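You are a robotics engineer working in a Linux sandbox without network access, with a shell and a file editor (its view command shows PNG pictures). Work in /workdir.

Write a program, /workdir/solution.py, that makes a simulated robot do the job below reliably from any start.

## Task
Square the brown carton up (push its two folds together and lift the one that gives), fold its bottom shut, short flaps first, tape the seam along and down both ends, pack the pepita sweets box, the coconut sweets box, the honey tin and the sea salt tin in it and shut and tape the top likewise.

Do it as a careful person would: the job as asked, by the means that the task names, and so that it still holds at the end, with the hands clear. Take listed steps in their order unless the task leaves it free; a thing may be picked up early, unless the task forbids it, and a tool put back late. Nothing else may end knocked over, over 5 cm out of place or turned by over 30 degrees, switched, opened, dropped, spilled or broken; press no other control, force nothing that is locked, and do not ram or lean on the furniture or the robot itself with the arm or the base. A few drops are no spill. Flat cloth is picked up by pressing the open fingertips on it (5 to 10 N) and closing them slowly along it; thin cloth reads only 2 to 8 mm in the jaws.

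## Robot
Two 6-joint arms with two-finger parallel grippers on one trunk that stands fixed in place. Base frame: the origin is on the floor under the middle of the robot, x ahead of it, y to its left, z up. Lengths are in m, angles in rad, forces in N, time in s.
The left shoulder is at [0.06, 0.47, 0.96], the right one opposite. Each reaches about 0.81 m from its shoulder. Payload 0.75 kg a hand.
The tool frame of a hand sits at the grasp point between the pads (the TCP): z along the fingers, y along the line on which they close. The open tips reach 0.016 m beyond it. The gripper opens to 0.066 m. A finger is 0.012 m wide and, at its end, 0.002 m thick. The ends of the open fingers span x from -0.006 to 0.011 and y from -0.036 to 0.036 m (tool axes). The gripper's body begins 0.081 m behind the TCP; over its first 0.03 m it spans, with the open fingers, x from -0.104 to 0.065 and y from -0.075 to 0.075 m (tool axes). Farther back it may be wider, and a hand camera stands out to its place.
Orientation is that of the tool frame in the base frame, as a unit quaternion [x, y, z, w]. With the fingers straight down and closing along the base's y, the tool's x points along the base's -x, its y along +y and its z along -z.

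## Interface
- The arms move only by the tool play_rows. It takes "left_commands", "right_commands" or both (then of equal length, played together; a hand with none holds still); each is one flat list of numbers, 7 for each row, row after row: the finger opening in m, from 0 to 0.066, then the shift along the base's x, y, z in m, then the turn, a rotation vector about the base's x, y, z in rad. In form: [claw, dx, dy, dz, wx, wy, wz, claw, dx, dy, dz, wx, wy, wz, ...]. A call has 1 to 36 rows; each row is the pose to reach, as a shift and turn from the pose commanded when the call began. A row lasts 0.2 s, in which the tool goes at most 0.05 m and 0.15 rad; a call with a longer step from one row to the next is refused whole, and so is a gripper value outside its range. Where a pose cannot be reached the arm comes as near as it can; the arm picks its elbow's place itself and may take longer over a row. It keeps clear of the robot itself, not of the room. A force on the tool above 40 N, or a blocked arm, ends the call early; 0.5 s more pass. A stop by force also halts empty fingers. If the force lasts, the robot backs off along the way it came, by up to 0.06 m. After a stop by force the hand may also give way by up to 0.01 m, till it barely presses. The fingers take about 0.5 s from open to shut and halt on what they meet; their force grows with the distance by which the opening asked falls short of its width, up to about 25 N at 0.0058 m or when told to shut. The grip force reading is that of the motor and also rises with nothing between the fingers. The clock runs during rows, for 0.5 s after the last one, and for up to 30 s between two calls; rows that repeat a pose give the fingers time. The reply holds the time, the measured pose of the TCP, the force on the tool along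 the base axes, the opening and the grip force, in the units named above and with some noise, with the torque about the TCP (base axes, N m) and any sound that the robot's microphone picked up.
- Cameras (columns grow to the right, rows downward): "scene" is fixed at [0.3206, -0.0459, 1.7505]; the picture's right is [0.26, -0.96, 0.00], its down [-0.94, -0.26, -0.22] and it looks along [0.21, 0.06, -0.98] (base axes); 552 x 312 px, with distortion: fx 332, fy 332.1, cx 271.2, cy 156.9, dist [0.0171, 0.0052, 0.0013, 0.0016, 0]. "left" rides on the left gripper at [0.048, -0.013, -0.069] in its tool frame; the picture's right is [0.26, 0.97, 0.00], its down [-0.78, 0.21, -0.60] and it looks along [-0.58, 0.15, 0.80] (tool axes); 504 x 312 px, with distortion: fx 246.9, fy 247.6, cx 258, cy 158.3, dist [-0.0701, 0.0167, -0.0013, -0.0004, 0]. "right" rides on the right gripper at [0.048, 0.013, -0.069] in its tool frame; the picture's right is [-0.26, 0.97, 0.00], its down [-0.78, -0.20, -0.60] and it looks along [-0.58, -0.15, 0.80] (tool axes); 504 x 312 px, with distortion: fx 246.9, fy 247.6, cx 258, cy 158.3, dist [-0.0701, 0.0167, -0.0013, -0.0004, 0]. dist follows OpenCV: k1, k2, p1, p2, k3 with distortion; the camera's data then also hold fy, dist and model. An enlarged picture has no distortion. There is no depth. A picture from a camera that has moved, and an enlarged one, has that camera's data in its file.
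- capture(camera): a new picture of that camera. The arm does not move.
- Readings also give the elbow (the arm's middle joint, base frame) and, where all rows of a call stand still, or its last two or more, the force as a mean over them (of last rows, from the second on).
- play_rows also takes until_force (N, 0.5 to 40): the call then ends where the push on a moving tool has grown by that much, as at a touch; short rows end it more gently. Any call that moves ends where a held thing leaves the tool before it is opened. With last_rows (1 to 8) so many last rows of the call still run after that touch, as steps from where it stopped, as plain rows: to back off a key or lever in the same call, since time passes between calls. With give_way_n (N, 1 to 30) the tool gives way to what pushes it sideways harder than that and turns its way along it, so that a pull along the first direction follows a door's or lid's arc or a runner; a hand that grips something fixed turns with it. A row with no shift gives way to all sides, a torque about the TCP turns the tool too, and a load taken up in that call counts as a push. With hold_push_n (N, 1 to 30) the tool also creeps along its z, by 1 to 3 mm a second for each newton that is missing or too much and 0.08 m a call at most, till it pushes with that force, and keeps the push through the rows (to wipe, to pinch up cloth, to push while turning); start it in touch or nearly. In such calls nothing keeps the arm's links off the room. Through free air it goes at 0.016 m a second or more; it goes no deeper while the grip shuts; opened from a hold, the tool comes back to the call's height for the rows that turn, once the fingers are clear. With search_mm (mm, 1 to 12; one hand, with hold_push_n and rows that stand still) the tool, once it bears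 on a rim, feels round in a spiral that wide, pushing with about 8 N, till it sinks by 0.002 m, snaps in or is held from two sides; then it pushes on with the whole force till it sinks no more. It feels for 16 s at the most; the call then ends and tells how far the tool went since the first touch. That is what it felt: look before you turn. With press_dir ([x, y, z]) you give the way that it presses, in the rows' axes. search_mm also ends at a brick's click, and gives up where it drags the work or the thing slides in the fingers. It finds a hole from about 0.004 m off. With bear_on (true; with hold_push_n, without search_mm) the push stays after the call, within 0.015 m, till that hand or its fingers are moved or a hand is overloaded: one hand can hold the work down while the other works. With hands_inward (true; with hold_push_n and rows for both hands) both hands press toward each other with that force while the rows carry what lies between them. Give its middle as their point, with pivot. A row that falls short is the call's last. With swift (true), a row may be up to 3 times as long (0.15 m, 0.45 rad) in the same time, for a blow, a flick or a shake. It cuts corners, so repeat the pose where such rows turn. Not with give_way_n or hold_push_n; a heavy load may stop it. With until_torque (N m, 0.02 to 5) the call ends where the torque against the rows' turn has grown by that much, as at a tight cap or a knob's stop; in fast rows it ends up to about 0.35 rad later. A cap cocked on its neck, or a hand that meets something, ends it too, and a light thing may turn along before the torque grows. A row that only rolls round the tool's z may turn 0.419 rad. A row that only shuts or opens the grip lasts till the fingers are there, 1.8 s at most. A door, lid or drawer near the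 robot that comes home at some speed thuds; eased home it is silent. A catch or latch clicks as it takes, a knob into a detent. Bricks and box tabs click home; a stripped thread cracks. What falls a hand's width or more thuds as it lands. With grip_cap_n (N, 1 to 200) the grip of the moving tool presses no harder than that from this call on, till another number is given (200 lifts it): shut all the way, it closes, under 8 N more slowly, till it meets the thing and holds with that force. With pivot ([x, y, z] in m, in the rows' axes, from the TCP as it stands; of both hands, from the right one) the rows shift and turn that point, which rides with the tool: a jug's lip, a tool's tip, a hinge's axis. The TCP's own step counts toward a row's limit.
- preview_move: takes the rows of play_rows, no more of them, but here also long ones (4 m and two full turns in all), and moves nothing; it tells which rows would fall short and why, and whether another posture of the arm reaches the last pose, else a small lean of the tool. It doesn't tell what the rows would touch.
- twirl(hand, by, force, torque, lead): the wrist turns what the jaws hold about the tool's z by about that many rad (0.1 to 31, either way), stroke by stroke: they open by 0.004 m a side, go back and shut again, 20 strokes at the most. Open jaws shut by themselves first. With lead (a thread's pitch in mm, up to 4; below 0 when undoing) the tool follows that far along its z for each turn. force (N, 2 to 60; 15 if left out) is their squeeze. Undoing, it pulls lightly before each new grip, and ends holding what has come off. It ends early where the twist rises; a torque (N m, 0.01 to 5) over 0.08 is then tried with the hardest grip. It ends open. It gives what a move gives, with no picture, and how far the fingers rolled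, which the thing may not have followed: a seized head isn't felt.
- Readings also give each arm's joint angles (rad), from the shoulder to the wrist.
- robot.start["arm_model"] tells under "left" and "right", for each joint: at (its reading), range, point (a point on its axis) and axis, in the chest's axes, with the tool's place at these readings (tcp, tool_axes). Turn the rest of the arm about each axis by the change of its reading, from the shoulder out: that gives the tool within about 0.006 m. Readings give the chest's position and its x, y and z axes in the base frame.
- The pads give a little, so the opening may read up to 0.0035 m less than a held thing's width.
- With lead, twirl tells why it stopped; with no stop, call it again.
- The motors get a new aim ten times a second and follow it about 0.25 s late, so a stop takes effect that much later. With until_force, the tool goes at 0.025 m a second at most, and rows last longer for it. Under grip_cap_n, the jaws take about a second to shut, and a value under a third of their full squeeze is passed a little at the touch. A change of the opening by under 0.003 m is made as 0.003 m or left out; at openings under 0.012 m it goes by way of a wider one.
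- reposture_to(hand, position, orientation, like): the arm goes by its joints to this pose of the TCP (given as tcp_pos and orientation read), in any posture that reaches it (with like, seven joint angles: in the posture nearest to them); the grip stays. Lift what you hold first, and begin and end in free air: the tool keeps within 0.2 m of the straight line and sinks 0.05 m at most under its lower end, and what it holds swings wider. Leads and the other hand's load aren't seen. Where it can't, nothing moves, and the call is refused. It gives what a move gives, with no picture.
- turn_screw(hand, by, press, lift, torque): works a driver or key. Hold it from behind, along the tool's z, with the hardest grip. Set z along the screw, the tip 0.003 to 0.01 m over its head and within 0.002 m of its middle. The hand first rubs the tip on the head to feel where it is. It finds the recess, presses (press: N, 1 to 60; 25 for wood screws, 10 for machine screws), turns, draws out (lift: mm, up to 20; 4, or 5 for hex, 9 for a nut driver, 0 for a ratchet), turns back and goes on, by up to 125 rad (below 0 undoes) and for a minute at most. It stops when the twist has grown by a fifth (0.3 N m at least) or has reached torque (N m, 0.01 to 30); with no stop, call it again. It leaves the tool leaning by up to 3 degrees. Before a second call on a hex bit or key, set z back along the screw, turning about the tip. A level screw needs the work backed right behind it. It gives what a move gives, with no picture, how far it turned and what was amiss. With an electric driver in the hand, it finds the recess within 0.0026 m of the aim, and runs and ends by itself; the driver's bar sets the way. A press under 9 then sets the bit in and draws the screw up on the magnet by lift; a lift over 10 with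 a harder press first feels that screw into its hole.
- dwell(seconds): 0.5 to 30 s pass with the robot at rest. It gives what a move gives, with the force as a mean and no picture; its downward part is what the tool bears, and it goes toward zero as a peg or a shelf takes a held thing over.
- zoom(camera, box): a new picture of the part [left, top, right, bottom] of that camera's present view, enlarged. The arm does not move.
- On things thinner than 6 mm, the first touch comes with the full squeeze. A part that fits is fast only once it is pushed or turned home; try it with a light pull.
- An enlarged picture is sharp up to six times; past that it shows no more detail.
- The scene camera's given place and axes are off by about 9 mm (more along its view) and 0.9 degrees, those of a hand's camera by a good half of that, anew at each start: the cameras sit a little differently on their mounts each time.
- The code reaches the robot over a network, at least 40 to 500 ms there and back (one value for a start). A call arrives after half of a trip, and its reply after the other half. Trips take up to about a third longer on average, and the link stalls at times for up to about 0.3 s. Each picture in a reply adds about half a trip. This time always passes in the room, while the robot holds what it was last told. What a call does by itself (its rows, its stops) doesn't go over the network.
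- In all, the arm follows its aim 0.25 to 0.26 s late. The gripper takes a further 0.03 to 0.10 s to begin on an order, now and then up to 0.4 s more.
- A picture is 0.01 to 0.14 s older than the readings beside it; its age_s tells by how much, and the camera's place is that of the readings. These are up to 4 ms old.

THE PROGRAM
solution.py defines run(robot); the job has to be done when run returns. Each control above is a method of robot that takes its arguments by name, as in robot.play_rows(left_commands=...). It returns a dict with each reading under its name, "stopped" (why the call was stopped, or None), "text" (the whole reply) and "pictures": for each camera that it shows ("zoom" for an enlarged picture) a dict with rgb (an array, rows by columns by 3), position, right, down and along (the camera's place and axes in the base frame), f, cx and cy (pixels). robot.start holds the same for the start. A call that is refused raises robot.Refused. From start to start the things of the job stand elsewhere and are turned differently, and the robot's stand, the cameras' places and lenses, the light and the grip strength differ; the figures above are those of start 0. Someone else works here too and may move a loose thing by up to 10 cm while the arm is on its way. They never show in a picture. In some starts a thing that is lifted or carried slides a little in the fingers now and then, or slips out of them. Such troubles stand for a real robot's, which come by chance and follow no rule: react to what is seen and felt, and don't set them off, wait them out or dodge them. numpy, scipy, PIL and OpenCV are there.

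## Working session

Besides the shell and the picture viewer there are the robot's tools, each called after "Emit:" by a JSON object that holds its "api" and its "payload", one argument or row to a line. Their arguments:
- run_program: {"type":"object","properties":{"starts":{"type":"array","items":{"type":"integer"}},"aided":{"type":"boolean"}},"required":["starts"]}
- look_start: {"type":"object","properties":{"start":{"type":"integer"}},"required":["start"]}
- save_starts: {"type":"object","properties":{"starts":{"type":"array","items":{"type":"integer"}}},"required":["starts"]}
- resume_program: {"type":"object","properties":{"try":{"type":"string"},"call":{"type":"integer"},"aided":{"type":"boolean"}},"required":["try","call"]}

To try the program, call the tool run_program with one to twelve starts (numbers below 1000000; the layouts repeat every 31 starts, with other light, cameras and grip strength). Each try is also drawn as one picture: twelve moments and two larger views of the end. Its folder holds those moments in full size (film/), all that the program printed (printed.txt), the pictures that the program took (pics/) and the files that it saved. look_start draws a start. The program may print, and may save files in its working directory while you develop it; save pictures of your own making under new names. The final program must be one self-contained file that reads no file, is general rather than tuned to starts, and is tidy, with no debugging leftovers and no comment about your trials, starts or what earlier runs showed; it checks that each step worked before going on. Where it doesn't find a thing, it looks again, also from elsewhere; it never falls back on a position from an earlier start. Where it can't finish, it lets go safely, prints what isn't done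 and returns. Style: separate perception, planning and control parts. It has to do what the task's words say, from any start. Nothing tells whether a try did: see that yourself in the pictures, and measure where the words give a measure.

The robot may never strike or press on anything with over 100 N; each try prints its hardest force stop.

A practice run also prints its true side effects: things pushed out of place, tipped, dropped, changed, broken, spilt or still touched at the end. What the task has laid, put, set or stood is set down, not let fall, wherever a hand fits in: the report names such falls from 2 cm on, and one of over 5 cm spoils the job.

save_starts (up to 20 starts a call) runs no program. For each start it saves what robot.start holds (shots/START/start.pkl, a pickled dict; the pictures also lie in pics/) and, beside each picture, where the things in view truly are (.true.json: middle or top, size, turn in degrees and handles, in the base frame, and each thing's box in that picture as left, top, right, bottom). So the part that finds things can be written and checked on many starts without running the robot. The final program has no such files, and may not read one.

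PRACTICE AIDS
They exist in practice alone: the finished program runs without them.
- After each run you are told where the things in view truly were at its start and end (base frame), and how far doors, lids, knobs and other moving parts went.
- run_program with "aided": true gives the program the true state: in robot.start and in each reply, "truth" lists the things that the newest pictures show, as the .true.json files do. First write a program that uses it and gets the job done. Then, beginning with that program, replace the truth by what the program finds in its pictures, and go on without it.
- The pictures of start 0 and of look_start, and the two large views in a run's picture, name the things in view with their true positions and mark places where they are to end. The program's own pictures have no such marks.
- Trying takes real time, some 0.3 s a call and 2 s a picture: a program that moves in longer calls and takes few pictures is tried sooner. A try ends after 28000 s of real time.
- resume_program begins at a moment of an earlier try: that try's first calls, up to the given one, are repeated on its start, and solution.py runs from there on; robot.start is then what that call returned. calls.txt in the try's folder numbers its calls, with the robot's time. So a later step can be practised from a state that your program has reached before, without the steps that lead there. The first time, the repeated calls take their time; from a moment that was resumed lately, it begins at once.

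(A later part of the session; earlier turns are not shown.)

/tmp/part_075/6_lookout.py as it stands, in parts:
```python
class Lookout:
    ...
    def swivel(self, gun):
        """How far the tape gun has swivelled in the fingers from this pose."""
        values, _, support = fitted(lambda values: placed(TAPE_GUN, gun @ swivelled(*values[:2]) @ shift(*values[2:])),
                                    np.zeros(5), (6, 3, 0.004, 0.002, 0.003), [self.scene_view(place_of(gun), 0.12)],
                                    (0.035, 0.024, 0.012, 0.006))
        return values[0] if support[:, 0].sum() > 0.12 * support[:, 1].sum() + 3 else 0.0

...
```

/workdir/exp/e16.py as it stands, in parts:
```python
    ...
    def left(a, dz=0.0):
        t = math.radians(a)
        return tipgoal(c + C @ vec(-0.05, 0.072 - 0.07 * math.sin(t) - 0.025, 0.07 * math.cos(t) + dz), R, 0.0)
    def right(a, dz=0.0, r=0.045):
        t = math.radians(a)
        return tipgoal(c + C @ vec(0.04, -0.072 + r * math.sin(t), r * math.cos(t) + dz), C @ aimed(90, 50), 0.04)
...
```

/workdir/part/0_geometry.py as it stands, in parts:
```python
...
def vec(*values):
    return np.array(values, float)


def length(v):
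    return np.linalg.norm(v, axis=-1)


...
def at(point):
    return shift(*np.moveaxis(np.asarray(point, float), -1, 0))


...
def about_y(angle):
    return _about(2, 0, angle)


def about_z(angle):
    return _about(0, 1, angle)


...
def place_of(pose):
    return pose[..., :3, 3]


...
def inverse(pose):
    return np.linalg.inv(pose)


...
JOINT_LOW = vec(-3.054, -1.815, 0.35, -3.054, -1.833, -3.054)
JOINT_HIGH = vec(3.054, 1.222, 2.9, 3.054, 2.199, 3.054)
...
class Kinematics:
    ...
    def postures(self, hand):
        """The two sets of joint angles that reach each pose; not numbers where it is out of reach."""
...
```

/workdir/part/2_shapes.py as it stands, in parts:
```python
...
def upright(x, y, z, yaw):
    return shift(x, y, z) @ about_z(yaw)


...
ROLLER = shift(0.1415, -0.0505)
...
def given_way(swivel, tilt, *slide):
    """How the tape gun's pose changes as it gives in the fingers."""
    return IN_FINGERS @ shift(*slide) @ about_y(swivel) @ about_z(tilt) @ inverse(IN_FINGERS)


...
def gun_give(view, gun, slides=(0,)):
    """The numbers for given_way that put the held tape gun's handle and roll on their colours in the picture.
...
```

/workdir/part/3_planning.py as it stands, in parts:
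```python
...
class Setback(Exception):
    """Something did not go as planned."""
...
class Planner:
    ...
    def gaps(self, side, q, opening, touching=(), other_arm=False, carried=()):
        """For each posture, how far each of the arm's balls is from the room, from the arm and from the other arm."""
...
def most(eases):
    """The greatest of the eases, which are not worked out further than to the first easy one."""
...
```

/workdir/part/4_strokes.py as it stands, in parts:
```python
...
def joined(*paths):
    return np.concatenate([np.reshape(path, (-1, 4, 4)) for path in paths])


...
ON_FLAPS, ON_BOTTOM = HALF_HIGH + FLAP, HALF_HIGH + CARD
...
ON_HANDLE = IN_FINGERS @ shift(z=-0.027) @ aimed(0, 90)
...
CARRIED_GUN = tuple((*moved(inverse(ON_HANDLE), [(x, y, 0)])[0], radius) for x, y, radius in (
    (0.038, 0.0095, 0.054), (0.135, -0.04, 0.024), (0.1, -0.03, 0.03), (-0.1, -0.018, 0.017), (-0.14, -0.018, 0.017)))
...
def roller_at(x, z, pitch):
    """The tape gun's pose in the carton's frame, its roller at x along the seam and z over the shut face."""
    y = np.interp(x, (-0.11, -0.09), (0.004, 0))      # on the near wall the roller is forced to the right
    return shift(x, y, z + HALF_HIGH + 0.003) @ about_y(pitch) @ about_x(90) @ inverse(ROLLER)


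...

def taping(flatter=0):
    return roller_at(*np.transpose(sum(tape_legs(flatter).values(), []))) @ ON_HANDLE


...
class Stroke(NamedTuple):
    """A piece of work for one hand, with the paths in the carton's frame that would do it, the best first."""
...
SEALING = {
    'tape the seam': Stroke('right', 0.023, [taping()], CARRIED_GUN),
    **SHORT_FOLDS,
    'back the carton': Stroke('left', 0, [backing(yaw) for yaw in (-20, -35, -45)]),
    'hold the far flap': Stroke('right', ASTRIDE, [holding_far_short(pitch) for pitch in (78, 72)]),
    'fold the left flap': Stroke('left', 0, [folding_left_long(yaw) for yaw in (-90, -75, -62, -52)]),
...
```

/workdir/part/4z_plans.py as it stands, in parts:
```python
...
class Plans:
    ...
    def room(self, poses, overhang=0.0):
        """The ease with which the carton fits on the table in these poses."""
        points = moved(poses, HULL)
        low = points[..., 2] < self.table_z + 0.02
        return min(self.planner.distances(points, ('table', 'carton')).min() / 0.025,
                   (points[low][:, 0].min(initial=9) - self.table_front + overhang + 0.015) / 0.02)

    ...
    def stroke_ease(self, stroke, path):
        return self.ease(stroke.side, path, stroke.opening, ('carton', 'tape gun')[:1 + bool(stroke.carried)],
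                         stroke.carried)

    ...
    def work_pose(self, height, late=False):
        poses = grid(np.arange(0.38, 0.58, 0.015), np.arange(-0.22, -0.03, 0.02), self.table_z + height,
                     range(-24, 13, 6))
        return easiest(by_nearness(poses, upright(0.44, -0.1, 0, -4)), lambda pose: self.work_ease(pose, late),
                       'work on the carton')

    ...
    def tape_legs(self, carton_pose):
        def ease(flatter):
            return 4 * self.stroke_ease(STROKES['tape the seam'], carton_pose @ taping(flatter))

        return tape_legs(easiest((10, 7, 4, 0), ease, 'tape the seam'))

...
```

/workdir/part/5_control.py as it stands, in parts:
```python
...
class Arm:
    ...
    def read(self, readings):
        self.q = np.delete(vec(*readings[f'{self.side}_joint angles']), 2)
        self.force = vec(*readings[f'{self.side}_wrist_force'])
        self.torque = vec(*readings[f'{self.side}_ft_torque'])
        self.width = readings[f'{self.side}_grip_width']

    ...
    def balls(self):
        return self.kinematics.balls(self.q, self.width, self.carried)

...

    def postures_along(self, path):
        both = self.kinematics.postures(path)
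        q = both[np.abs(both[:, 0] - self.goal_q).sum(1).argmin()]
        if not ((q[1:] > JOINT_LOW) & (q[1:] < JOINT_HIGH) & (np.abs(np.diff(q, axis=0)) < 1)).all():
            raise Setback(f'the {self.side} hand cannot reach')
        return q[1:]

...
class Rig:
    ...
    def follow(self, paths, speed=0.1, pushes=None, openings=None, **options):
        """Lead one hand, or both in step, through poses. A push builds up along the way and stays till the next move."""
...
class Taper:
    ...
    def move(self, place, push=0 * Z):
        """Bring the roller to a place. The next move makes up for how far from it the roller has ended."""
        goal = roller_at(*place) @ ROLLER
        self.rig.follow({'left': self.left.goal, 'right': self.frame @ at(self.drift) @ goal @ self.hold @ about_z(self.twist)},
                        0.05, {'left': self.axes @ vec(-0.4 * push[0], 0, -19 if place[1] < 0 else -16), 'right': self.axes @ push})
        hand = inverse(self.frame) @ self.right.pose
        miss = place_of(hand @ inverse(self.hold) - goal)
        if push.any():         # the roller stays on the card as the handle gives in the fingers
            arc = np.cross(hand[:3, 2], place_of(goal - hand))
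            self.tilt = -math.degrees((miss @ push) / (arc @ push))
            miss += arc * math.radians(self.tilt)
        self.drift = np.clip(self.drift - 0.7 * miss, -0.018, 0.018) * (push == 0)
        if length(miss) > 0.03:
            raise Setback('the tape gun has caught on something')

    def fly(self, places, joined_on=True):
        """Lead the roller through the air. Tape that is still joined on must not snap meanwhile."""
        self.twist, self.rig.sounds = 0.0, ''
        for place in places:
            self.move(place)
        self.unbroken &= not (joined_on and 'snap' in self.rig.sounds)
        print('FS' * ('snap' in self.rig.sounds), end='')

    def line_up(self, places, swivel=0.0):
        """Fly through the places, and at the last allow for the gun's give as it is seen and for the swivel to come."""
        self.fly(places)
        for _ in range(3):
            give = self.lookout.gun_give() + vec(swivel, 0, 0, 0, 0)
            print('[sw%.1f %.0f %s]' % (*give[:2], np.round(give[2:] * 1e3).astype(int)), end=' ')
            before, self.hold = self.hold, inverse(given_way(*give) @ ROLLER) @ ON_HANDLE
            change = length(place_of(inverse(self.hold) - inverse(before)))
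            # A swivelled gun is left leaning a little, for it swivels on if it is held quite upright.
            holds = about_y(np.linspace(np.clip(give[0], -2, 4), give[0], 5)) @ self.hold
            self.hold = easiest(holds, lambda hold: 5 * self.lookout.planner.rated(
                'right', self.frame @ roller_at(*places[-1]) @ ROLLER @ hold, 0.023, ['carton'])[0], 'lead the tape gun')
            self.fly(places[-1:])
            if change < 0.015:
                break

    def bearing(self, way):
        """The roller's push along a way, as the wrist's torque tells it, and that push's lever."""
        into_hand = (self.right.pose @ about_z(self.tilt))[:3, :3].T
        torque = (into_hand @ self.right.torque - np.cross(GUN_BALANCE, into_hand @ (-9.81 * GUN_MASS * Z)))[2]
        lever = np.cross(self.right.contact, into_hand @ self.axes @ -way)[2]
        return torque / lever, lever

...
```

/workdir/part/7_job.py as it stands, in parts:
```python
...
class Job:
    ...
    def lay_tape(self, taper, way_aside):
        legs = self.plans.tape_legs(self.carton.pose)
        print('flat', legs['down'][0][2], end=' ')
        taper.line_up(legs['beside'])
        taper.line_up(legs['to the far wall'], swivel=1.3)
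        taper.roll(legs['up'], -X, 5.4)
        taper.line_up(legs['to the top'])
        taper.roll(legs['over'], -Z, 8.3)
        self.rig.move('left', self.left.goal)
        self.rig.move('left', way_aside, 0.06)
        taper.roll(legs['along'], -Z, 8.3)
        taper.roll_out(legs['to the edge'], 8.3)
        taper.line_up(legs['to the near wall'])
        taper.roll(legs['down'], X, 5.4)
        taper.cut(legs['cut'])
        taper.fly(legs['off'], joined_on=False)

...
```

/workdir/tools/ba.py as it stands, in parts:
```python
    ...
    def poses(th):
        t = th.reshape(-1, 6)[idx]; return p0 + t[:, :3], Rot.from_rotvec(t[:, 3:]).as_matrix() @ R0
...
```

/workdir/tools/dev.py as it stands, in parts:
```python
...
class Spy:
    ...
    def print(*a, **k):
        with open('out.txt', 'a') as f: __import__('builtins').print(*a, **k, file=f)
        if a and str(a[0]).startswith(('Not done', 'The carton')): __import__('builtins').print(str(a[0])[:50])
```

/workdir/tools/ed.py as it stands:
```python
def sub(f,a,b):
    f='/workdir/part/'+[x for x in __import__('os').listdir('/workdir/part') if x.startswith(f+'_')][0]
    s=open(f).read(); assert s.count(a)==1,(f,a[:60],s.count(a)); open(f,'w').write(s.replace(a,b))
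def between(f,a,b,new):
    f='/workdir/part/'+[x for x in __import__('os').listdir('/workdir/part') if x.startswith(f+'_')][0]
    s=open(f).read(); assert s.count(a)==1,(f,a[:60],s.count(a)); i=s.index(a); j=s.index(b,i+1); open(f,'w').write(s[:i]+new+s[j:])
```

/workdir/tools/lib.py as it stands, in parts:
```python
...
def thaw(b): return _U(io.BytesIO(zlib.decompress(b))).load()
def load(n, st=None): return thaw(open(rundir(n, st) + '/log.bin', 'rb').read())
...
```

```bash
cd /workdir; cat > /tmp/b.py <<'E'
exec(open('/workdir/tools/lib.py').read())
log, marks = load(89, 39)
n = [e['n'] for e in log if 'pack the pepita sweets box' in e.get('tags', [])][0]
job = thaw(marks[n])[0]; pl = job.plans
print(pl.table_front, list(SEALING))
for yaw in (-18, -12, -6, 0):
    for y in (-0.16, -0.13, -0.1):
        for x in (0.44, 0.47, 0.5, 0.53):
            pose = upright(x, y, pl.table_z + ON_BOTTOM, yaw)
            es = [most(pl.stroke_ease(s, pose @ p) for p in s.paths) for s in SEALING.values()]
            q = job.right.kinematics.postures(pose @ taping(10)); q = q[np.argmax(q[:, 0, 4])]
            print(yaw, y, x, 'room %.1f' % pl.room(pose, 0.02), ' '.join('%.1f' % e for e in es), 'q4 %.2f q3 %.2f' % (np.unwrap(q[:, 3]).max(), q[:, 2].min()))
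E
python3 /tmp/b.py
```

```text
0.27500000000000013 ['tape the seam', 'fold the far flap', 'fold the near flap', 'nip the near flap', 'back the carton', 'hold the far flap', 'fold the left flap', 'fold the right flap', 'hold the flaps']
-18 -0.16 0.44 room 3.8 -0.5 1.0 0.7 1.0 1.0 1.0 0.7 1.0 1.0 q4 3.23 q3 1.65
-18 -0.16 0.47 room 3.0 0.0 1.0 0.5 1.0 1.0 1.0 0.3 1.0 0.6 q4 3.11 q3 1.50
-18 -0.16 0.5 room 1.8 0.5 1.0 0.2 1.0 0.8 1.0 0.1 1.0 0.2 q4 2.99 q3 1.33
-18 -0.16 0.53 room 0.6 0.5 1.0 -0.3 1.0 0.7 1.0 -9.0 1.0 -9.0 q4 2.89 q3 1.13
-18 -0.13 0.44 room 3.0 -9.0 1.0 1.0 1.0 1.0 1.0 0.9 1.0 0.9 q4 3.26 q3 1.62
-18 -0.13 0.47 room 2.7 -0.2 1.0 0.8 1.0 1.0 1.0 0.9 1.0 1.0 q4 3.15 q3 1.46
-18 -0.13 0.5 room 1.8 0.3 1.0 0.6 0.8 1.0 1.0 0.7 1.0 0.6 q4 3.04 q3 1.29
-18 -0.13 0.53 room 0.6 0.5 1.0 0.3 1.0 1.0 1.0 0.2 1.0 0.1 q4 2.94 q3 1.09
-18 -0.1 0.44 room 1.8 -9.0 1.0 1.0 1.0 1.0 1.0 1.0 1.0 1.0 q4 3.29 q3 1.57
-18 -0.1 0.47 room 1.5 -0.3 1.0 1.0 1.0 1.0 1.0 0.9 1.0 0.9 q4 3.18 q3 1.42
-18 -0.1 0.5 room 1.3 0.1 1.0 0.8 1.0 1.0 1.0 0.9 1.0 0.9 q4 3.08 q3 1.24
-18 -0.1 0.53 room 0.6 0.5 1.0 0.8 0.9 1.0 1.0 0.8 1.0 0.5 q4 2.98 q3 1.03
-12 -0.16 0.44 room 4.1 -0.1 1.0 0.5 1.0 1.0 1.0 0.5 1.0 0.9 q4 3.03 q3 1.53
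-12 -0.16 0.47 room 3.2 0.1 1.0 0.3 1.0 1.0 1.0 0.4 1.0 0.5 q4 2.90 q3 1.37
-12 -0.16 0.5 room 2.0 1.0 1.0 -0.1 1.0 0.9 1.0 -0.2 1.0 0.6 q4 2.77 q3 1.18
-12 -0.16 0.53 room 0.8 0.3 1.0 -9.0 1.0 0.5 1.0 -9.0 1.0 0.1 q4 2.67 q3 0.95
-12 -0.13 0.44 room 3.3 -0.1 1.0 0.8 0.8 1.0 1.0 1.0 1.0 1.0 q4 3.08 q3 1.49
-12 -0.13 0.47 room 3.1 0.1 1.0 0.8 1.0 1.0 1.0 0.9 1.0 0.9 q4 2.95 q3 1.33
-12 -0.13 0.5 room 2.0 1.0 1.0 0.6 1.0 0.9 1.0 0.6 1.0 0.9 q4 2.84 q3 1.13
-12 -0.13 0.53 room 0.8 0.3 1.0 0.2 1.0 0.8 1.0 0.2 1.0 0.5 q4 2.73 q3 0.89
-12 -0.1 0.44 room 2.2 -0.1 1.0 1.0 1.0 1.0 1.0 0.9 1.0 1.0 q4 3.11 q3 1.44
-12 -0.1 0.47 room 1.9 0.1 1.0 0.8 0.9 1.0 1.0 1.0 1.0 1.0 q4 2.99 q3 1.27
-12 -0.1 0.5 room 1.7 0.9 1.0 0.8 1.0 1.0 1.0 1.0 1.0 0.8 q4 2.89 q3 1.07
-12 -0.1 0.53 room 0.8 0.3 1.0 0.6 1.0 1.0 1.0 0.6 1.0 0.8 q4 2.79 q3 0.81
-6 -0.16 0.44 room 4.3 -0.1 1.0 0.3 1.0 0.9 1.0 0.6 1.0 0.9 q4 2.79 q3 1.40
-6 -0.16 0.47 room 3.4 0.2 1.0 -0.0 1.0 0.8 1.0 0.2 1.0 0.8 q4 2.65 q3 1.22
-6 -0.16 0.5 room 2.2 0.9 1.0 -9.0 1.0 0.6 1.0 -0.1 1.0 0.4 q4 2.53 q3 1.00
-6 -0.16 0.53 room 1.0 0.2 0.9 -9.0 1.0 0.4 1.0 -9.0 1.0 0.4 q4 2.43 q3 0.70
-6 -0.13 0.44 room 3.1 -0.1 1.0 0.8 1.0 0.9 1.0 1.0 1.0 1.0 q4 2.86 q3 1.36
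-6 -0.13 0.47 room 3.0 0.2 1.0 0.6 1.0 1.0 1.0 0.7 1.0 1.0 q4 2.73 q3 1.17
-6 -0.13 0.5 room 2.2 0.8 1.0 0.3 1.0 1.0 1.0 0.4 1.0 0.8 q4 2.61 q3 0.94
-6 -0.13 0.53 room 1.0 0.2 0.9 -0.0 1.0 0.9 1.0 0.2 1.0 0.4 q4 2.51 q3 0.61
-6 -0.1 0.44 room 1.9 -0.1 1.0 1.0 1.0 0.9 1.0 1.0 1.0 1.0 q4 2.90 q3 1.30
-6 -0.1 0.47 room 1.8 0.2 1.0 0.8 1.0 1.0 1.0 1.0 1.0 1.0 q4 2.78 q3 1.11
-6 -0.1 0.5 room 1.7 0.7 1.0 0.8 1.0 1.0 1.0 0.8 1.0 1.0 q4 2.67 q3 0.86
-6 -0.1 0.53 room 1.0 -0.2 0.9 0.6 1.0 0.9 1.0 0.7 1.0 0.7 q4 2.57 q3 0.45
0 -0.16 0.44 room 4.0 -0.1 1.0 -0.2 1.0 0.8 1.0 0.6 1.0 0.9 q4 2.50 q3 1.26
0 -0.16 0.47 room 3.7 0.4 1.0 -9.0 1.0 0.7 1.0 0.3 1.0 0.7 q4 2.37 q3 1.06
0 -0.16 0.5 room 2.5 0.5 0.9 -9.0 1.0 0.5 1.0 -0.8 1.0 0.5 q4 2.26 q3 0.78
0 -0.16 0.53 room 1.3 -9.0 0.7 -9.0 1.0 0.3 1.0 -9.0 1.0 0.2 q4 nan q3 nan
0 -0.13 0.44 room 2.8 -0.1 1.0 0.6 1.0 1.0 1.0 0.8 1.0 1.0 q4 2.60 q3 1.21
0 -0.13 0.47 room 2.8 0.4 1.0 0.3 1.0 0.8 1.0 0.8 1.0 1.0 q4 2.47 q3 1.00
0 -0.13 0.5 room 2.5 0.3 0.9 0.0 1.0 0.9 1.0 0.4 1.0 0.8 q4 2.36 q3 0.70
0 -0.13 0.53 room 1.3 -9.0 0.8 -9.0 1.0 0.7 1.0 -0.2 1.0 0.6 q4 nan q3 nan
0 -0.1 0.44 room 1.6 -0.1 1.0 1.0 1.0 1.0 1.0 1.0 1.0 1.0 q4 2.67 q3 1.15
0 -0.1 0.47 room 1.7 0.4 1.0 0.8 1.0 1.0 1.0 0.9 1.0 1.0 q4 2.55 q3 0.92
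0 -0.1 0.5 room 1.6 0.1 0.9 0.6 1.0 1.0 1.0 0.9 1.0 0.8 q4 2.44 q3 0.57
0 -0.1 0.53 room 1.3 -9.0 0.8 0.3 1.0 0.9 1.0 0.5 0.9 1.0 q4 nan q3 nan
```

```bash
cd /workdir; ls runs/089_start10 | head; tail -12 runs/089_start10/out.txt | sed -E 's/attempt:[0-9]+>//' | cut -c1-520; tail -3 runs/089_start10/calls.txt; ls runs/089_start10/pics | tail -3
```

```text
out.txt
pics
printed.txt
solution.py
775 nipped 0.0179 LTF=146 LW=88 RTF=43 [0 0 0] [-2  2  2] [ 0 -1  1] [-5  6  2]
m39 784 t1081 nipped carton [ 0.482 -0.098  0.785] yaw -13.6 sk -1 fl [45  0 89  1] | true [ 0.497 -0.025  0.782] -13.0 LTF=87 LW=88 RTF=43
823 locked FTF=87 LW=88 RTF=96 [-2  2  6] [2 1 3] [-1 -1  2] [-2  3 -2]
843 held FTF=87 LW=88 [ 0  0 14] [-2 -2  5] [ 0  0 -1] [-1  0  1]
m41 f55 slide 27 flat 34.0 [sw4.4 -1 [1 0 0]] [sw5.3 -2 [ 1 -1  0]] 4.9/12r 5.2/15Sr 5.7/16r | [sw8.5 -4 [3 0 3]] 8.3/6r 8.1/12r 8.8/13rr | 8.2/13 8.1/14r 8.1/14r 8.1/14r | 918 SETBACK the right hand cannot reach seal:2482>tape_seam:2341>use_gun:2372>lay_tape:2405>line_up>fly>move>postures_along
Setback: the right hand cannot reach
slide 9 926 SETBACK the tape gun is not to be seen in the hand seal:2482>tape_seam:2341>use_gun:2379>put_gun_down:2387>slide:2384>gun_slide>gun_give
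slide 0 931 SETBACK the strip of tape is not whole seal:2482>tape_seam:2352
Setback: the strip of tape is not whole
m38/37 951 locked FTF=89 LW=88 [-3  4  6] [1 1 1] [ 0  0 -1] [-3 -2 -1]
970 held FTF=89 LW=88 [ 0  0 15] [1 0 5] [ 0  0 -2] [2 0 0]
m36 f42 f46 slide 20 flat 34.0 [sw7.8 -1 [2 0 1]] [sw8.6 -1 [1 0 0]] 
985_zoom.png
997_left.json
997_left.pngtail: cannot open 'runs/089_start10/calls.txt' for reading: No such file or directory
```

```bash
cd /workdir; sed -n 1,65p part/3_planning.py; sed -n 252,273p part/4_strokes.py
```

```text
# ======================================================================================================
# Planning: reach, clearance and ways through free air
# ======================================================================================================

class Setback(Exception):
    """Something did not go as planned."""


class Unseen(Setback):
    """A thing is not found."""


SIDES = ('left', 'right')
STRAIGHT_WRIST = 0.22      # nearer than this to straight, the wrist cannot follow rows
EASY = 0.8
RESTING = vec(0.1, -0.5, 1.9, 0, 1.4, 0)
ROBOT_STAND = {'platform': ((-0.4, -0.72, 0.79), (0.18, 0.72, 0.833)), 'mast': ((-0.4, -0.2, 0.8), (0.0, 0.2, 2.0))}


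class Planner:
    """Knows what stands in the room, as boxes, and finds what the arms can do among it."""

    def __init__(self, arms):
        self.arms = arms
        self.boxes = {}
        self.random = np.random.default_rng(0)
        for name, corners in ROBOT_STAND.items():
            self.put(name, corners)

    def put(self, name, corners, pose=np.eye(4)):
        low, high = np.min(corners, 0), np.max(corners, 0)
        self.boxes[name] = [(inverse(pose @ at((low + high) / 2)), (high - low) / 2)]

    def put_shape(self, name, shape):
        self.boxes[name] = [(inverse(pose @ at(solid.corners.mean(0))), np.ptp(solid.corners, axis=0) / 2)
                            for solid, pose in shape]

    def forget(self, name):
        self.boxes.pop(name, None)

    def distances(self, points, ignored=()):
        """How far each point is from the nearest thing."""
        nearest = np.full(points.shape[:-1], np.inf)
        for name in self.boxes.keys() - set(ignored):
            for into, half in self.boxes[name]:
                beyond = np.abs(points @ into[:3, :3].T + into[:3, 3]) - half
                nearest = np.minimum(nearest, length(np.maximum(beyond, 0)) + np.minimum(beyond.max(-1), 0))
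        return nearest

    def gaps(self, side, q, opening, touching=(), other_arm=False, carried=()):
        """For each posture, how far each of the arm's balls is from the room, from the arm and from the other arm."""
        arm = self.arms[side]
        centres, radii = arm.kinematics.balls(q, opening, carried or arm.carried)
        gaps = self.distances(centres, touching) + 0.02 * bool(touching) * (radii <= 0.01)
        foot = length(centres[..., 9:, :] - place_of(arm.kinematics.mount) + 0.1 * Z) - 0.115
        upper_arm = (length(centres[..., 9:, None, :] - centres[..., None, :4, :]) - radii[:4]).min(-1)
        gaps[..., 9:] = np.min([gaps[..., 9:], foot, upper_arm], 0)
        if other_arm:
            others, other_radii = self.arms[SIDES[side == 'left']].balls()
            gaps = np.minimum(gaps, (length(centres[..., None, :] - others) - other_radii).min(-1) - 0.01)
        return gaps - radii

    def clearance(self, *arguments, **options):
        return self.gaps(*arguments, **options).min(-1)

    """A piece of work for one hand, with the paths in the carton's frame that would do it, the best first."""

    side: str
    opening: float
    paths: list
    carried: tuple = ()


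SHORT_FOLDS = {
    'fold the far flap': Stroke('right', 0, [folding(FAR, FAR_FOLD, (yaw - 5) / 700, yaw, 90) for yaw in (5, 15)]),
    'fold the near flap': Stroke('left', 0, [folding(NEAR, NEAR_FOLD, 0.008, yaw, -90) for yaw in (-10, -18, -26)]),
    'nip the near flap': Stroke('right', ASTRIDE, [nipping(lean, side) for lean in (4, 12) for side in (1, -1)]),
}
SEALING = {
    'tape the seam': Stroke('right', 0.023, [taping()], CARRIED_GUN),
    **SHORT_FOLDS,
    'back the carton': Stroke('left', 0, [backing(yaw) for yaw in (-20, -35, -45)]),
    'hold the far flap': Stroke('right', ASTRIDE, [holding_far_short(pitch) for pitch in (78, 72)]),
    'fold the left flap': Stroke('left', 0, [folding_left_long(yaw) for yaw in (-90, -75, -62, -52)]),
    'fold the right flap': Stroke('right', 0, [folding(RIGHT, RIGHT_FOLD, 0.03, yaw, 90) for yaw in (90, 75)]),
    'hold the flaps': Stroke('left', 0, [holding_shut(yaw) for yaw in (-72, -80, -88, -62)]),
}
```

```bash
cd /workdir; cat > /tmp/b.py <<'E'
exec(open('/workdir/tools/lib.py').read())
log, marks = load(89, 39)
n = [e['n'] for e in log if 'pack the pepita sweets box' in e.get('tags', [])][0]
job = thaw(marks[n])[0]; pl = job.plans; P = job.planner
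legs = sum(tape_legs(10).values(), [])
for H in (ON_BOTTOM, ON_FLAPS):
  for x, y, yaw in ((0.47, -0.1, -6), (0.485, -0.1, -6), (0.485, -0.1, -9), (0.5, -0.1, -9), (0.44, -0.09, -3), (0.46, -0.1, -6)):
    for sw in (0, 8):
        pose = upright(x, y, pl.table_z + H, yaw)
        path = pose @ roller_at(*np.transpose(legs)) @ ROLLER @ about_y(-sw) @ inverse(ROLLER) @ ON_HANDLE
        q = job.right.kinematics.postures(path); q = q[np.argmax(q[:, 0, 4])]
        g = P.gaps('right', q, 0.023, ('carton', 'tape gun'), carried=CARRIED_GUN)
        i, b = np.unravel_index(np.nanargmin(g), g.shape)
        c, r = job.right.kinematics.balls(q[i], 0.023, CARRIED_GUN)
        print(round(H, 2), x, y, yaw, sw, 'q4 %.2f q3 %.2f q5 %.2f gap %.0f' % (np.unwrap(q[:, 3]).max(), q[:, 2].min(), q[:, 4].min(), g[i, b] * 1e3), legs[i], b, c[b].round(3), r[b])
E
python3 /tmp/b.py
```

```text
0.05 0.47 -0.1 -6 0 q4 2.78 q3 1.11 q5 0.90 gap -1 (-0.113, -0.047, np.float64(31.0)) 17 [ 0.194 -0.141  0.855] 0.027
0.05 0.47 -0.1 -6 8 q4 3.03 q3 1.04 q5 0.65 gap 1 (-0.113, -0.047, np.float64(31.0)) 17 [ 0.189 -0.116  0.86 ] 0.027
0.05 0.485 -0.1 -6 0 q4 2.73 q3 1.00 q5 0.92 gap 4 (-0.129, -0.019, np.float64(24.0)) 17 [ 0.186 -0.139  0.864] 0.027
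0.05 0.485 -0.1 -6 8 q4 2.97 q3 0.92 q5 0.67 gap 7 (-0.129, -0.019, np.float64(24.0)) 17 [ 0.181 -0.114  0.867] 0.027
0.05 0.485 -0.1 -9 0 q4 2.84 q3 1.09 q5 0.86 gap 4 (-0.129, -0.019, np.float64(24.0)) 17 [ 0.185 -0.123  0.864] 0.027
0.05 0.485 -0.1 -9 8 q4 3.07 q3 1.01 q5 0.61 gap 7 (-0.129, -0.019, np.float64(24.0)) 17 [ 0.181 -0.098  0.867] 0.027
0.05 0.5 -0.1 -9 0 q4 2.78 q3 0.97 q5 0.88 gap 9 (-0.129, -0.019, np.float64(24.0)) 17 [ 0.2   -0.123  0.864] 0.027
0.05 0.5 -0.1 -9 8 q4 3.02 q3 0.88 q5 0.63 gap 11 (-0.129, -0.019, np.float64(24.0)) 17 [ 0.196 -0.098  0.867] 0.027
0.05 0.44 -0.09 -3 0 q4 2.81 q3 1.20 q5 0.90 gap -5 (-0.113, -0.047, np.float64(31.0)) 17 [ 0.167 -0.146  0.855] 0.027
0.05 0.44 -0.09 -3 8 q4 3.06 q3 1.14 q5 0.65 gap -0 (-0.113, -0.047, np.float64(31.0)) 17 [ 0.161 -0.121  0.86 ] 0.027
0.05 0.46 -0.1 -6 0 q4 2.82 q3 1.18 q5 0.89 gap -4 (-0.113, -0.047, np.float64(31.0)) 17 [ 0.184 -0.141  0.855] 0.027
0.05 0.46 -0.1 -6 8 q4 3.07 q3 1.11 q5 0.64 gap -0 (-0.113, -0.047, np.float64(31.0)) 17 [ 0.179 -0.116  0.86 ] 0.027
0.12 0.47 -0.1 -6 0 q4 2.75 q3 1.07 q5 0.74 gap 63 (-0.113, -0.047, np.float64(31.0)) 17 [ 0.194 -0.141  0.922] 0.027
0.12 0.47 -0.1 -6 8 q4 3.01 q3 0.97 q5 0.49 gap 67 (-0.113, -0.047, np.float64(31.0)) 17 [ 0.189 -0.116  0.926] 0.027
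0.12 0.485 -0.1 -6 0 q4 2.69 q3 0.95 q5 0.77 gap 66 (-0.113, -0.047, np.float64(31.0)) 17 [ 0.209 -0.141  0.922] 0.027
0.12 0.485 -0.1 -6 8 q4 2.95 q3 0.84 q5 0.52 gap 69 (-0.113, -0.047, np.float64(31.0)) 17 [ 0.204 -0.116  0.926] 0.027
0.12 0.485 -0.1 -9 0 q4 2.80 q3 1.05 q5 0.69 gap 66 (-0.113, -0.047, np.float64(31.0)) 17 [ 0.207 -0.127  0.922] 0.027
0.12 0.485 -0.1 -9 8 q4 3.06 q3 0.94 q5 0.45 gap 69 (-0.113, -0.047, np.float64(31.0)) 17 [ 0.204 -0.102  0.926] 0.027
0.12 0.5 -0.1 -9 0 q4 2.74 q3 0.93 q5 0.72 gap 64 (0.126, -0.054, 80) 27 [ 0.665 -0.126  0.959] 0.054
0.12 0.5 -0.1 -9 8 q4 3.00 q3 0.81 q5 0.48 gap 61 (0.126, -0.054, 80) 27 [ 0.667 -0.112  0.958] 0.054
0.12 0.44 -0.09 -3 0 q4 2.77 q3 1.17 q5 0.73 gap 51 (-0.129, -0.019, np.float64(24.0)) 31 [ 0.068 -0.066  1.026] 0.017
0.12 0.44 -0.09 -3 8 q4 3.04 q3 1.08 q5 0.48 gap 55 (-0.129, -0.019, np.float64(24.0)) 31 [ 0.072 -0.027  1.025] 0.017
0.12 0.46 -0.1 -6 0 q4 2.79 q3 1.14 q5 0.72 gap 62 (-0.113, -0.047, np.float64(31.0)) 17 [ 0.184 -0.141  0.922] 0.027
0.12 0.46 -0.1 -6 8 q4 3.06 q3 1.05 q5 0.47 gap 66 (-0.113, -0.047, np.float64(31.0)) 17 [ 0.179 -0.116  0.926] 0.027
```

```bash
cd /workdir; cat > /tmp/e.py <<'E'
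exec(open('/workdir/tools/ed.py').read())
sub('4', '''def taping(flatter=0):
    return roller_at(*np.transpose(sum(tape_legs(flatter).values(), []))) @ ON_HANDLE
''', '''def taping(flatter=0, swivel=0):
    """The right hand's path through the whole stroke, as it makes up for the tape gun's swivel in the fingers."""
    return roller_at(*np.transpose(sum(tape_legs(flatter).values(), []))) @ about_y(-swivel) @ ON_HANDLE
''')
sub('4', '''Stroke('right', 0.023, [taping()], CARRIED_GUN)''', '''Stroke('right', 0.023, [joined(taping(), taping(swivel=5)[::-1])], CARRIED_GUN)''')
sub('4', '''.values(), []))) @ about_y(-swivel) @ ON_HANDLE''', '''.values(), []))) @ inverse(given_way(swivel, 0, 0)) @ ON_HANDLE''')
E
grep -n "^ROLLER" part/*.py; grep -n "def shift" -A6 part/0_geometry.py; grep -n "def about" -A6 part/0_geometry.py | head -30
```

```text
part/2_shapes.py:249:ROLLER = shift(0.1415, -0.0505)
43:def shift(x=0.0, y=0.0, z=0.0):
44-    pose = np.zeros(np.broadcast(x, y, z).shape + (4, 4)) + np.eye(4)
45-    pose[..., 0, 3], pose[..., 1, 3], pose[..., 2, 3] = x, y, z
46-    return pose
47-
48-
49-def at(point):
60:def about_x(angle):
61-    return _about(1, 2, angle)
62-
63-
64:def about_y(angle):
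65-    return _about(2, 0, angle)
66-
67-
68:def about_z(angle):
69-    return _about(0, 1, angle)
70-
71-
72-def turned(rotation_vector):
73-    pose = np.zeros(np.shape(rotation_vector)[:-1] + (4, 4)) + np.eye(4)
74-    pose[..., :3, :3] = Rotation.from_rotvec(rotation_vector).as_matrix()
```

```bash
cd /workdir; cat > /tmp/e.py <<'E'
exec(open('/workdir/tools/ed.py').read())
sub('4', '''def taping(flatter=0):
    return roller_at(*np.transpose(sum(tape_legs(flatter).values(), []))) @ ON_HANDLE
''', '''def taping(flatter=0, swivel=0):
    """The right hand's path through the whole stroke, as it makes up for the tape gun's swivel in the fingers."""
    return roller_at(*np.transpose(sum(tape_legs(flatter).values(), []))) @ inverse(given_way(swivel, 0)) @ ON_HANDLE
''')
sub('4', '''Stroke('right', 0.023, [taping()], CARRIED_GUN)''', '''Stroke('right', 0.023, [joined(taping(), taping(swivel=5)[::-1])], CARRIED_GUN)''')
sub('4z', '''                     range(-24, 13, 6))''', '''                     range(-24, 10, 3))''')
sub('5', '''    def postures_along(self, path):
        both = self.kinematics.postures(path)
        q = both[np.abs(both[:, 0] - self.goal_q).sum(1).argmin()]
        if not''', '''    def postures_at(self, poses):
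        """The postures that reach the poses with the wrist bent as it is now."""
        both = self.kinematics.postures(poses)
        return both[np.abs(both[:, 0] - self.goal_q).sum(1).argmin()]

    def first_in_reach(self, poses):
        q = self.postures_at(joined(self.goal, poses))[1:]
        return poses[((q > JOINT_LOW + 0.06) & (q < JOINT_HIGH - 0.06)).all(1).argmax()]

    def postures_along(self, path):
        q = self.postures_at(path)
        if not''')
sub('5', '''        goal = roller_at(*place) @ ROLLER
        self.rig.follow({'left': self.left.goal, 'right': self.frame @ at(self.drift) @ goal @ self.hold @ about_z(self.twist)},
                        0.05, {'left': self.axes @ vec(-0.4 * push[0], 0, -19 if place[1] < 0 else -16), 'right': self.axes @ push})
''', '''        goal = roller_at(*place) @ ROLLER
        askew = about_y(sorted(np.arange(-6, 21, 1.5), key=abs))      # for where the arm is at its limits
        hand = self.right.first_in_reach(self.frame @ at(self.drift) @ goal @ askew @ self.hold @ about_z(self.twist))
        holding = vec(-0.4 * push[0], 0, -19 if place[1] < 0 else -16)
        self.rig.follow({'left': self.left.goal, 'right': hand}, 0.05, {'left': self.axes @ holding, 'right': self.axes @ push})
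''')
between('5', '    def line_up(self, places', '    def bearing', '''    def line_up(self, places, swivel=0.0, lean=4):
        """Fly through the places, and at the last allow for the gun's give as it is seen and for the swivel to come.

        A swivelled gun is left leaning a little, for it swivels on if it is held quite upright. Gives the swivel.
        """
        self.fly(places)
        for _ in range(3):
            give = self.lookout.gun_give() + vec(swivel, 0, 0, 0, 0)
            print('[sw%.1f %.0f %s]' % (*give[:2], np.round(give[2:] * 1e3).astype(int)), end=' ')
            before = self.hold
            self.hold = about_y(np.clip(give[0], -2, lean)) @ inverse(given_way(*give) @ ROLLER) @ ON_HANDLE
            self.fly(places[-1:])
            if length(place_of(inverse(self.hold) - inverse(before))) < 0.015:
                break
        return give[0]

''')
sub('7', '''        taper.line_up(legs['beside'])
        taper.line_up(legs['to the far wall'], swivel=1.3)
''', '''        if abs(taper.line_up(legs['beside'])) > 8 and self.setbacks < 2:
            raise Setback('the tape gun hangs askew')
        taper.line_up(legs['to the far wall'], swivel=1.3, lean=7)
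''')
E
python3 /tmp/e.py; grep -n "def line_up" -A20 part/5_control.py; sed -n 245,262p part/2_shapes.py | head -3; grep -n "def gun_give" -A45 part/2_shapes.py
```

```text
236:    def line_up(self, places, swivel=0.0, lean=4):
237-        """Fly through the places, and at the last allow for the gun's give as it is seen and for the swivel to come.
238-
239-        A swivelled gun is left leaning a little, for it swivels on if it is held quite upright. Gives the swivel.
240-        """
241-        self.fly(places)
242-        for _ in range(3):
243-            give = self.lookout.gun_give() + vec(swivel, 0, 0, 0, 0)
244-            print('[sw%.1f %.0f %s]' % (*give[:2], np.round(give[2:] * 1e3).astype(int)), end=' ')
245-            before = self.hold
246-            self.hold = about_y(np.clip(give[0], -2, lean)) @ inverse(given_way(*give) @ ROLLER) @ ON_HANDLE
247-            self.fly(places[-1:])
248-            if length(place_of(inverse(self.hold) - inverse(before))) < 0.015:
249-                break
250-        return give[0]
251-
252-    def bearing(self, way):
253-        """The roller's push along a way, as the wrist's torque tells it, and that push's lever."""
254-        into_hand = (self.right.pose @ about_z(self.tilt))[:3, :3].T
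255-        torque = (into_hand @ self.right.torque - np.cross(GUN_BALANCE, into_hand @ (-9.81 * GUN_MASS * Z)))[2]
256-        lever = np.cross(self.right.contact, into_hand @ self.axes @ -way)[2]
                about_x(-0.9) @ shift(y=-FLAT_WIDTH / 2))]

# The tape gun's frame lies in its middle plane, with x along the handle and z along the roller.
289:def gun_give(view, gun, slides=(0,)):
290-    """The numbers for given_way that put the held tape gun's handle and roll on their colours in the picture.
291-
292-    They are sought from each of the given slides along the handle.
293-    """
294-    red, tape, hand = map(view.colour, ('red', 'tape', 'black'))
295-    scores = red - 0.5 + 0.35 * hand * (1 - red), 0.2 * (tape - 0.5 + 0.5 * np.maximum(hand, red) * (1 - tape))
296-    pixel_area = (1000 * length(place_of(gun) - view.eye) / view.focal[0]) ** 2
297-    row_sums = np.cumsum(np.float32(pixel_area) * np.array(scores), 2)
298-    row_sums[:, [0, -1]] = 0
299-    handle, roll = (moved(pose, solid.corners) for solid, pose in TAPE_GUN[1::2])
300-    handle[:, 0] = np.minimum(handle[:, 0], IN_FINGERS[0, 3] - 0.01)
301-    spread = vec(12, 2.5, 0.004 + max(slides) / 3, 0.002, 0.002)
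302-
303-    def misfit(scaled):
304-        pose = gun @ given_way(*scaled * spread)
305-        return 8 * scaled @ scaled - sum(covered(sums, view.pixels(moved(pose, corners)))
306-                                         for sums, corners in zip(row_sums, (handle, roll)))
307-
308-    starts = np.array(list(itertools.product(range(-14, 35, 2), (0, -4, -8), slides, [0], [0]))) / spread
309-    start = min(starts, key=misfit)
310-    best = minimize(misfit, start, method='Nelder-Mead', options={
311-        'initial_simplex': np.vstack([start, start + np.diag([0.15, 0.7, 0.7, 0.7, 0.7])]), 'xatol': 0.02, 'fatol': 0.3})
312-    return best.x * spread if best.fun < -100 else None
313-
314-
315-def gun_slide(view, gun):
316-    """How far the tape gun has slid at the least, as the holding hand's own camera shows by the handle's end."""
317-    pixels = np.mgrid[8:view.size[0]:16, 8:view.size[1]:16].reshape(2, -1).T
318-    points = moved(view.pose, np.c_[view.slopes(pixels), np.ones(len(pixels))])
319-    red = sampled(view.colour('red'), pixels[None])[0]
320-    handle, own = TAPE_GUN[1]
321-
322-    def misfit(give):
323-        return np.abs(np.isfinite(handle.entry(gun @ given_way(*give) @ own, view.eye, points)) - red).mean() + give[2]
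324-
325-    return min(itertools.product((-8, 0, 8), [0], np.arange(0, 0.11, 0.01), (-0.003, 0, 0.003),
326-                                 np.arange(-0.01, 0.028, 0.004)), key=misfit)[2]
327-
328-
329-BOARD_HEIGHT = 0.008
330-BOARD = [(block(0.105, 0.1, 0, BOARD_HEIGHT, 'card'), np.eye(4))]
331-GOODS = {'pepita sweets box': block(0.0425, 0.024, 0, 0.03, 'lime'),
332-         'coconut sweets box': block(0.0375, 0.025, 0, 0.04, 'pink'),
333-         'honey tin': cylinder(0.027, 0, 0.042, 'yellow'),
334-         'sea salt tin': cylinder(0.027, 0, 0.042, 'blue')}
```

```bash
cd /workdir; cat > /tmp/e.py <<'E'
exec(open('/workdir/tools/ed.py').read())
sub('5', '''        return poses[((q > JOINT_LOW + 0.06) & (q < JOINT_HIGH - 0.06)).all(1).argmax()]''',
 '''        return poses[((q > JOINT_LOW + 0.06) & (q < JOINT_HIGH - 0.06) & (np.abs(q - self.goal_q) < 3)).all(1).argmax()]''')
E
python3 /tmp/e.py; time tools/dryall
```

```text
-- 0 ff100 mf100 ssccnf100 flat 24.0 stmmf100 f100 pf100 f100 pf100 f100 f100 pf100 f100 pmccnf100 flat 24.0 sf100 f100 p OK
-- 1 ff100 mf100 ssccnf100 flat 24.0 stmmf100 f100 pf100 f100 pf100 f100 f100 pf100 f100 f100 f100 pmccnf100 flat 24.0 sf100 f100 p OK
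-- 2 ff100 mf100 f100 ssccnf100 flat 24.0 stmmf100 f100 pf100 f100 pf100 f100 pf100 f100 pmccnf100 flat 24.0 sf100 f100 p OK
-- 3 ff100 mf100 ssccnf100 flat 24.0 stmmf100 f100 pf100 f100 pf100 f100 pf100 f100 pmccnf100 flat 24.0 sf100 f100 p OK
-- 4 ff100 mf100 ssccnf100 flat 24.0 stmmf100 f100 pf100 f100 pf100 f100 pf100 f100 pmccnmf100 flat 27.0 sf100 f100 p OK
-- 5 ff100 mf100 ssccnf100 flat 24.0 stmmf100 f100 pf100 f100 pf100 f100 pf100 f100 pmccnf100 flat 24.0 sf100 f100 p OK
-- 6 ff100 mf100 ssccnf100 flat 24.0 stmmf100 f100 pf100 f100 pf100 f100 pf100 f100 pmccnf100 flat 24.0 sf100 f100 p OK
-- 7 ff100 mf100 ssccnf100 flat 24.0 stmmf100 f100 pf100 f100 pf100 f100 pf100 f100 pmccnf100 flat 24.0 sf100 f100 p OK
-- 8 ff100 mf100 ssccnf100 flat 24.0 stmmf100 f100 pf100 f100 pf100 f100 pf100 f100 pmccnf100 flat 24.0 sf100 f100 p OK
-- 9 ff100 mf100 f100 ssccnf100 flat 24.0 stmmf100 f100 pf100 f100 pf100 f100 pf100 f100 pmccnf100 flat 24.0 sf100 f100 p OK
-- 10 ff100 mf100 ssccnf100 flat 24.0 stmmf100 f100 pf100 f100 pf100 f100 pf100 f100 pmccnf100 flat 24.0 sf100 f100 p OK
-- 11 ff100 mf100 ssccnf100 flat 24.0 stmmf100 f100 pf100 f100 pf100 f100 pf100 f100 pmccnf100 flat 24.0 sf100 f100 p OK
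-- 12 ff100 mf100 ssccnf100 flat 24.0 stmmf100 f100 pf100 f100 pf100 f100 pf100 f100 pmccnf100 flat 24.0 sf100 f100 p OK
-- 13 ff100 mf100 ssccnf100 flat 24.0 stmmf100 f100 pf100 f100 pf100 f100 pf100 f100 pmccnf100 flat 24.0 sf100 f100 p OK
-- 14 ff100 mf100 ssccnf100 flat 24.0 stmmf100 f100 pf100 f100 pf100 f100 f100 pf100 f100 pmccnf100 flat 24.0 sf100 f100 p OK
-- 15 ff100 mf100 ssccnf100 flat 24.0 stmmf100 f100 pf100 f100 pf100 f100 pf100 f100 pmccnf100 flat 24.0 sf100 f100 p OK
-- 16 ff100 mf100 ssccnf100 flat 24.0 stmmf100 f100 pf100 f100 pf100 f100 pf100 f100 pmccnf100 flat 24.0 sf100 f100 p OK
-- 17 ff100 mf100 f100 ssccnf100 flat 24.0 stmmf100 f100 pf100 f100 pf100 f100 pf100 f100 pmccnf100 flat 24.0 sf100 f100 p OK
-- 18 ff100 mf100 ssccnf100 flat 24.0 stmmf100 f100 pf100 f100 pf100 f100 pf100 f100 pmccnf100 flat 27.0 sf100 f100 p OK
-- 19 ff100 mf100 f100 ssccnf100 flat 24.0 stmmf100 f100 pf100 f100 pf100 f100 pf100 f100 pmccnf100 flat 24.0 sf100 f100 p OK
real	3m45.433s
user	6m41.328s
sys	0m3.983s
```

```bash
cd /workdir; head -c 1500 /tmp/d1; python3 tools/tapes.py 89/16 89/19 2>&1 | tail -3
```

```text
-- 0 ff100 mf100 ssccnf100 flat 24.0 stmmf100 f100 pf100 f100 pf100 f100 f100 pf100 f100 pmccnf100 flat 24.0 sf100 f100 pThe carton is packed and taped shut.
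calls 717 t 1268
-- 1 ff100 mf100 ssccnf100 flat 24.0 stmmf100 f100 pf100 f100 pf100 f100 f100 pf100 f100 f100 f100 pmccnf100 flat 24.0 sf100 f100 pThe carton is packed and taped shut.
calls 734 t 1292
-- 2 ff100 mf100 f100 ssccnf100 flat 24.0 stmmf100 f100 pf100 f100 pf100 f100 pf100 f100 pmccnf100 flat 24.0 sf100 f100 pThe carton is packed and taped shut.
calls 710 t 1265
-- 3 ff100 mf100 ssccnf100 flat 24.0 stmmf100 f100 pf100 f100 pf100 f100 pf100 f100 pmccnf100 flat 24.0 sf100 f100 pThe carton is packed and taped shut.
calls 697 t 1228
-- 4 ff100 mf100 ssccnf100 flat 24.0 stmmf100 f100 pf100 f100 pf100 f100 pf100 f100 pmccnmf100 flat 27.0 sf100 f100 pThe carton is packed and taped shut.
calls 706 t 1264
-- 5 ff100 mf100 ssccnf100 flat 24.0 stmmf100 f100 pf100 f100 pf100 f100 pf100 f100 pmccnf100 flat 24.0 sf100 f100 pThe carton is packed and taped shut.
calls 703 t 1267
-- 6 ff100 mf100 ssccnf100 flat 24.0 stmmf100 f100 pf100 f100 pf100 f100 pf100 f100 pmccnf100 flat 24.0 sf100 f100 pThe carton is packed and taped shut.
calls 703 t 1246
-- 7 ff100 mf100 ssccnf100 flat 24.0 stmmf100 f100 pf100 f100 pf100 f100 pf100 f100 pmccnf100 flat 24.0 sf100 f100 pThe carton is packed and taped shut.
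calls 700 t 1244
-- 8 ff100 mf100 ssccnf100 flat 24.0 stmmf100 f100 pf100 f100 pf100 f100 pf100 f100 pmccnf100 flat 24.0 sf100 f100
```

View /tmp/v.png

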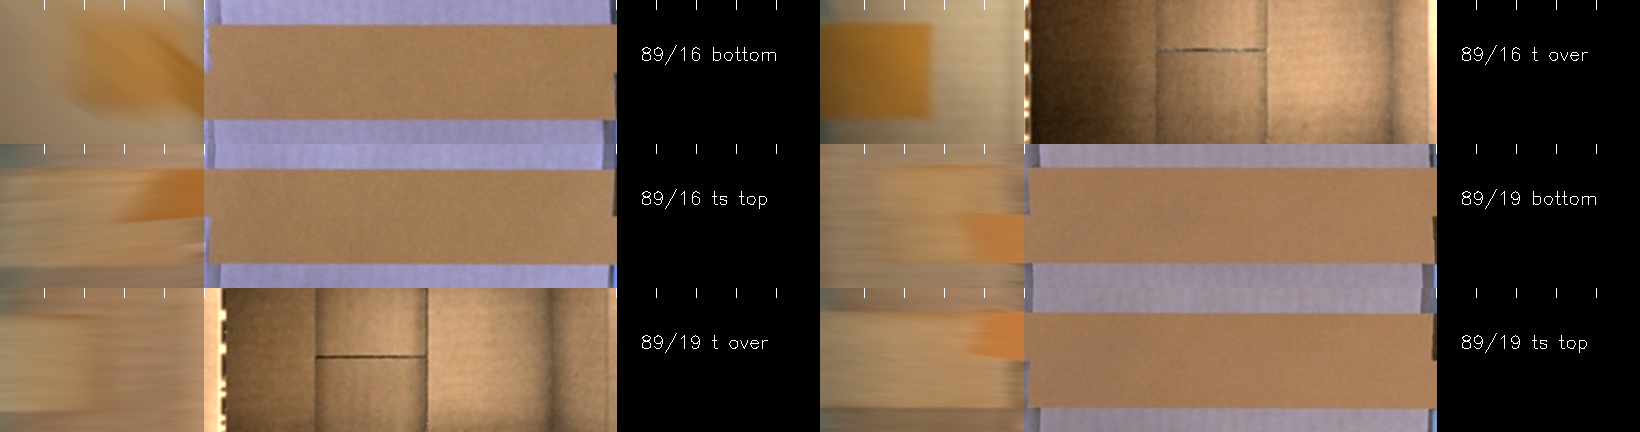

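```bash
cd /workdir; tools/mk
```

```text
(no output)
```

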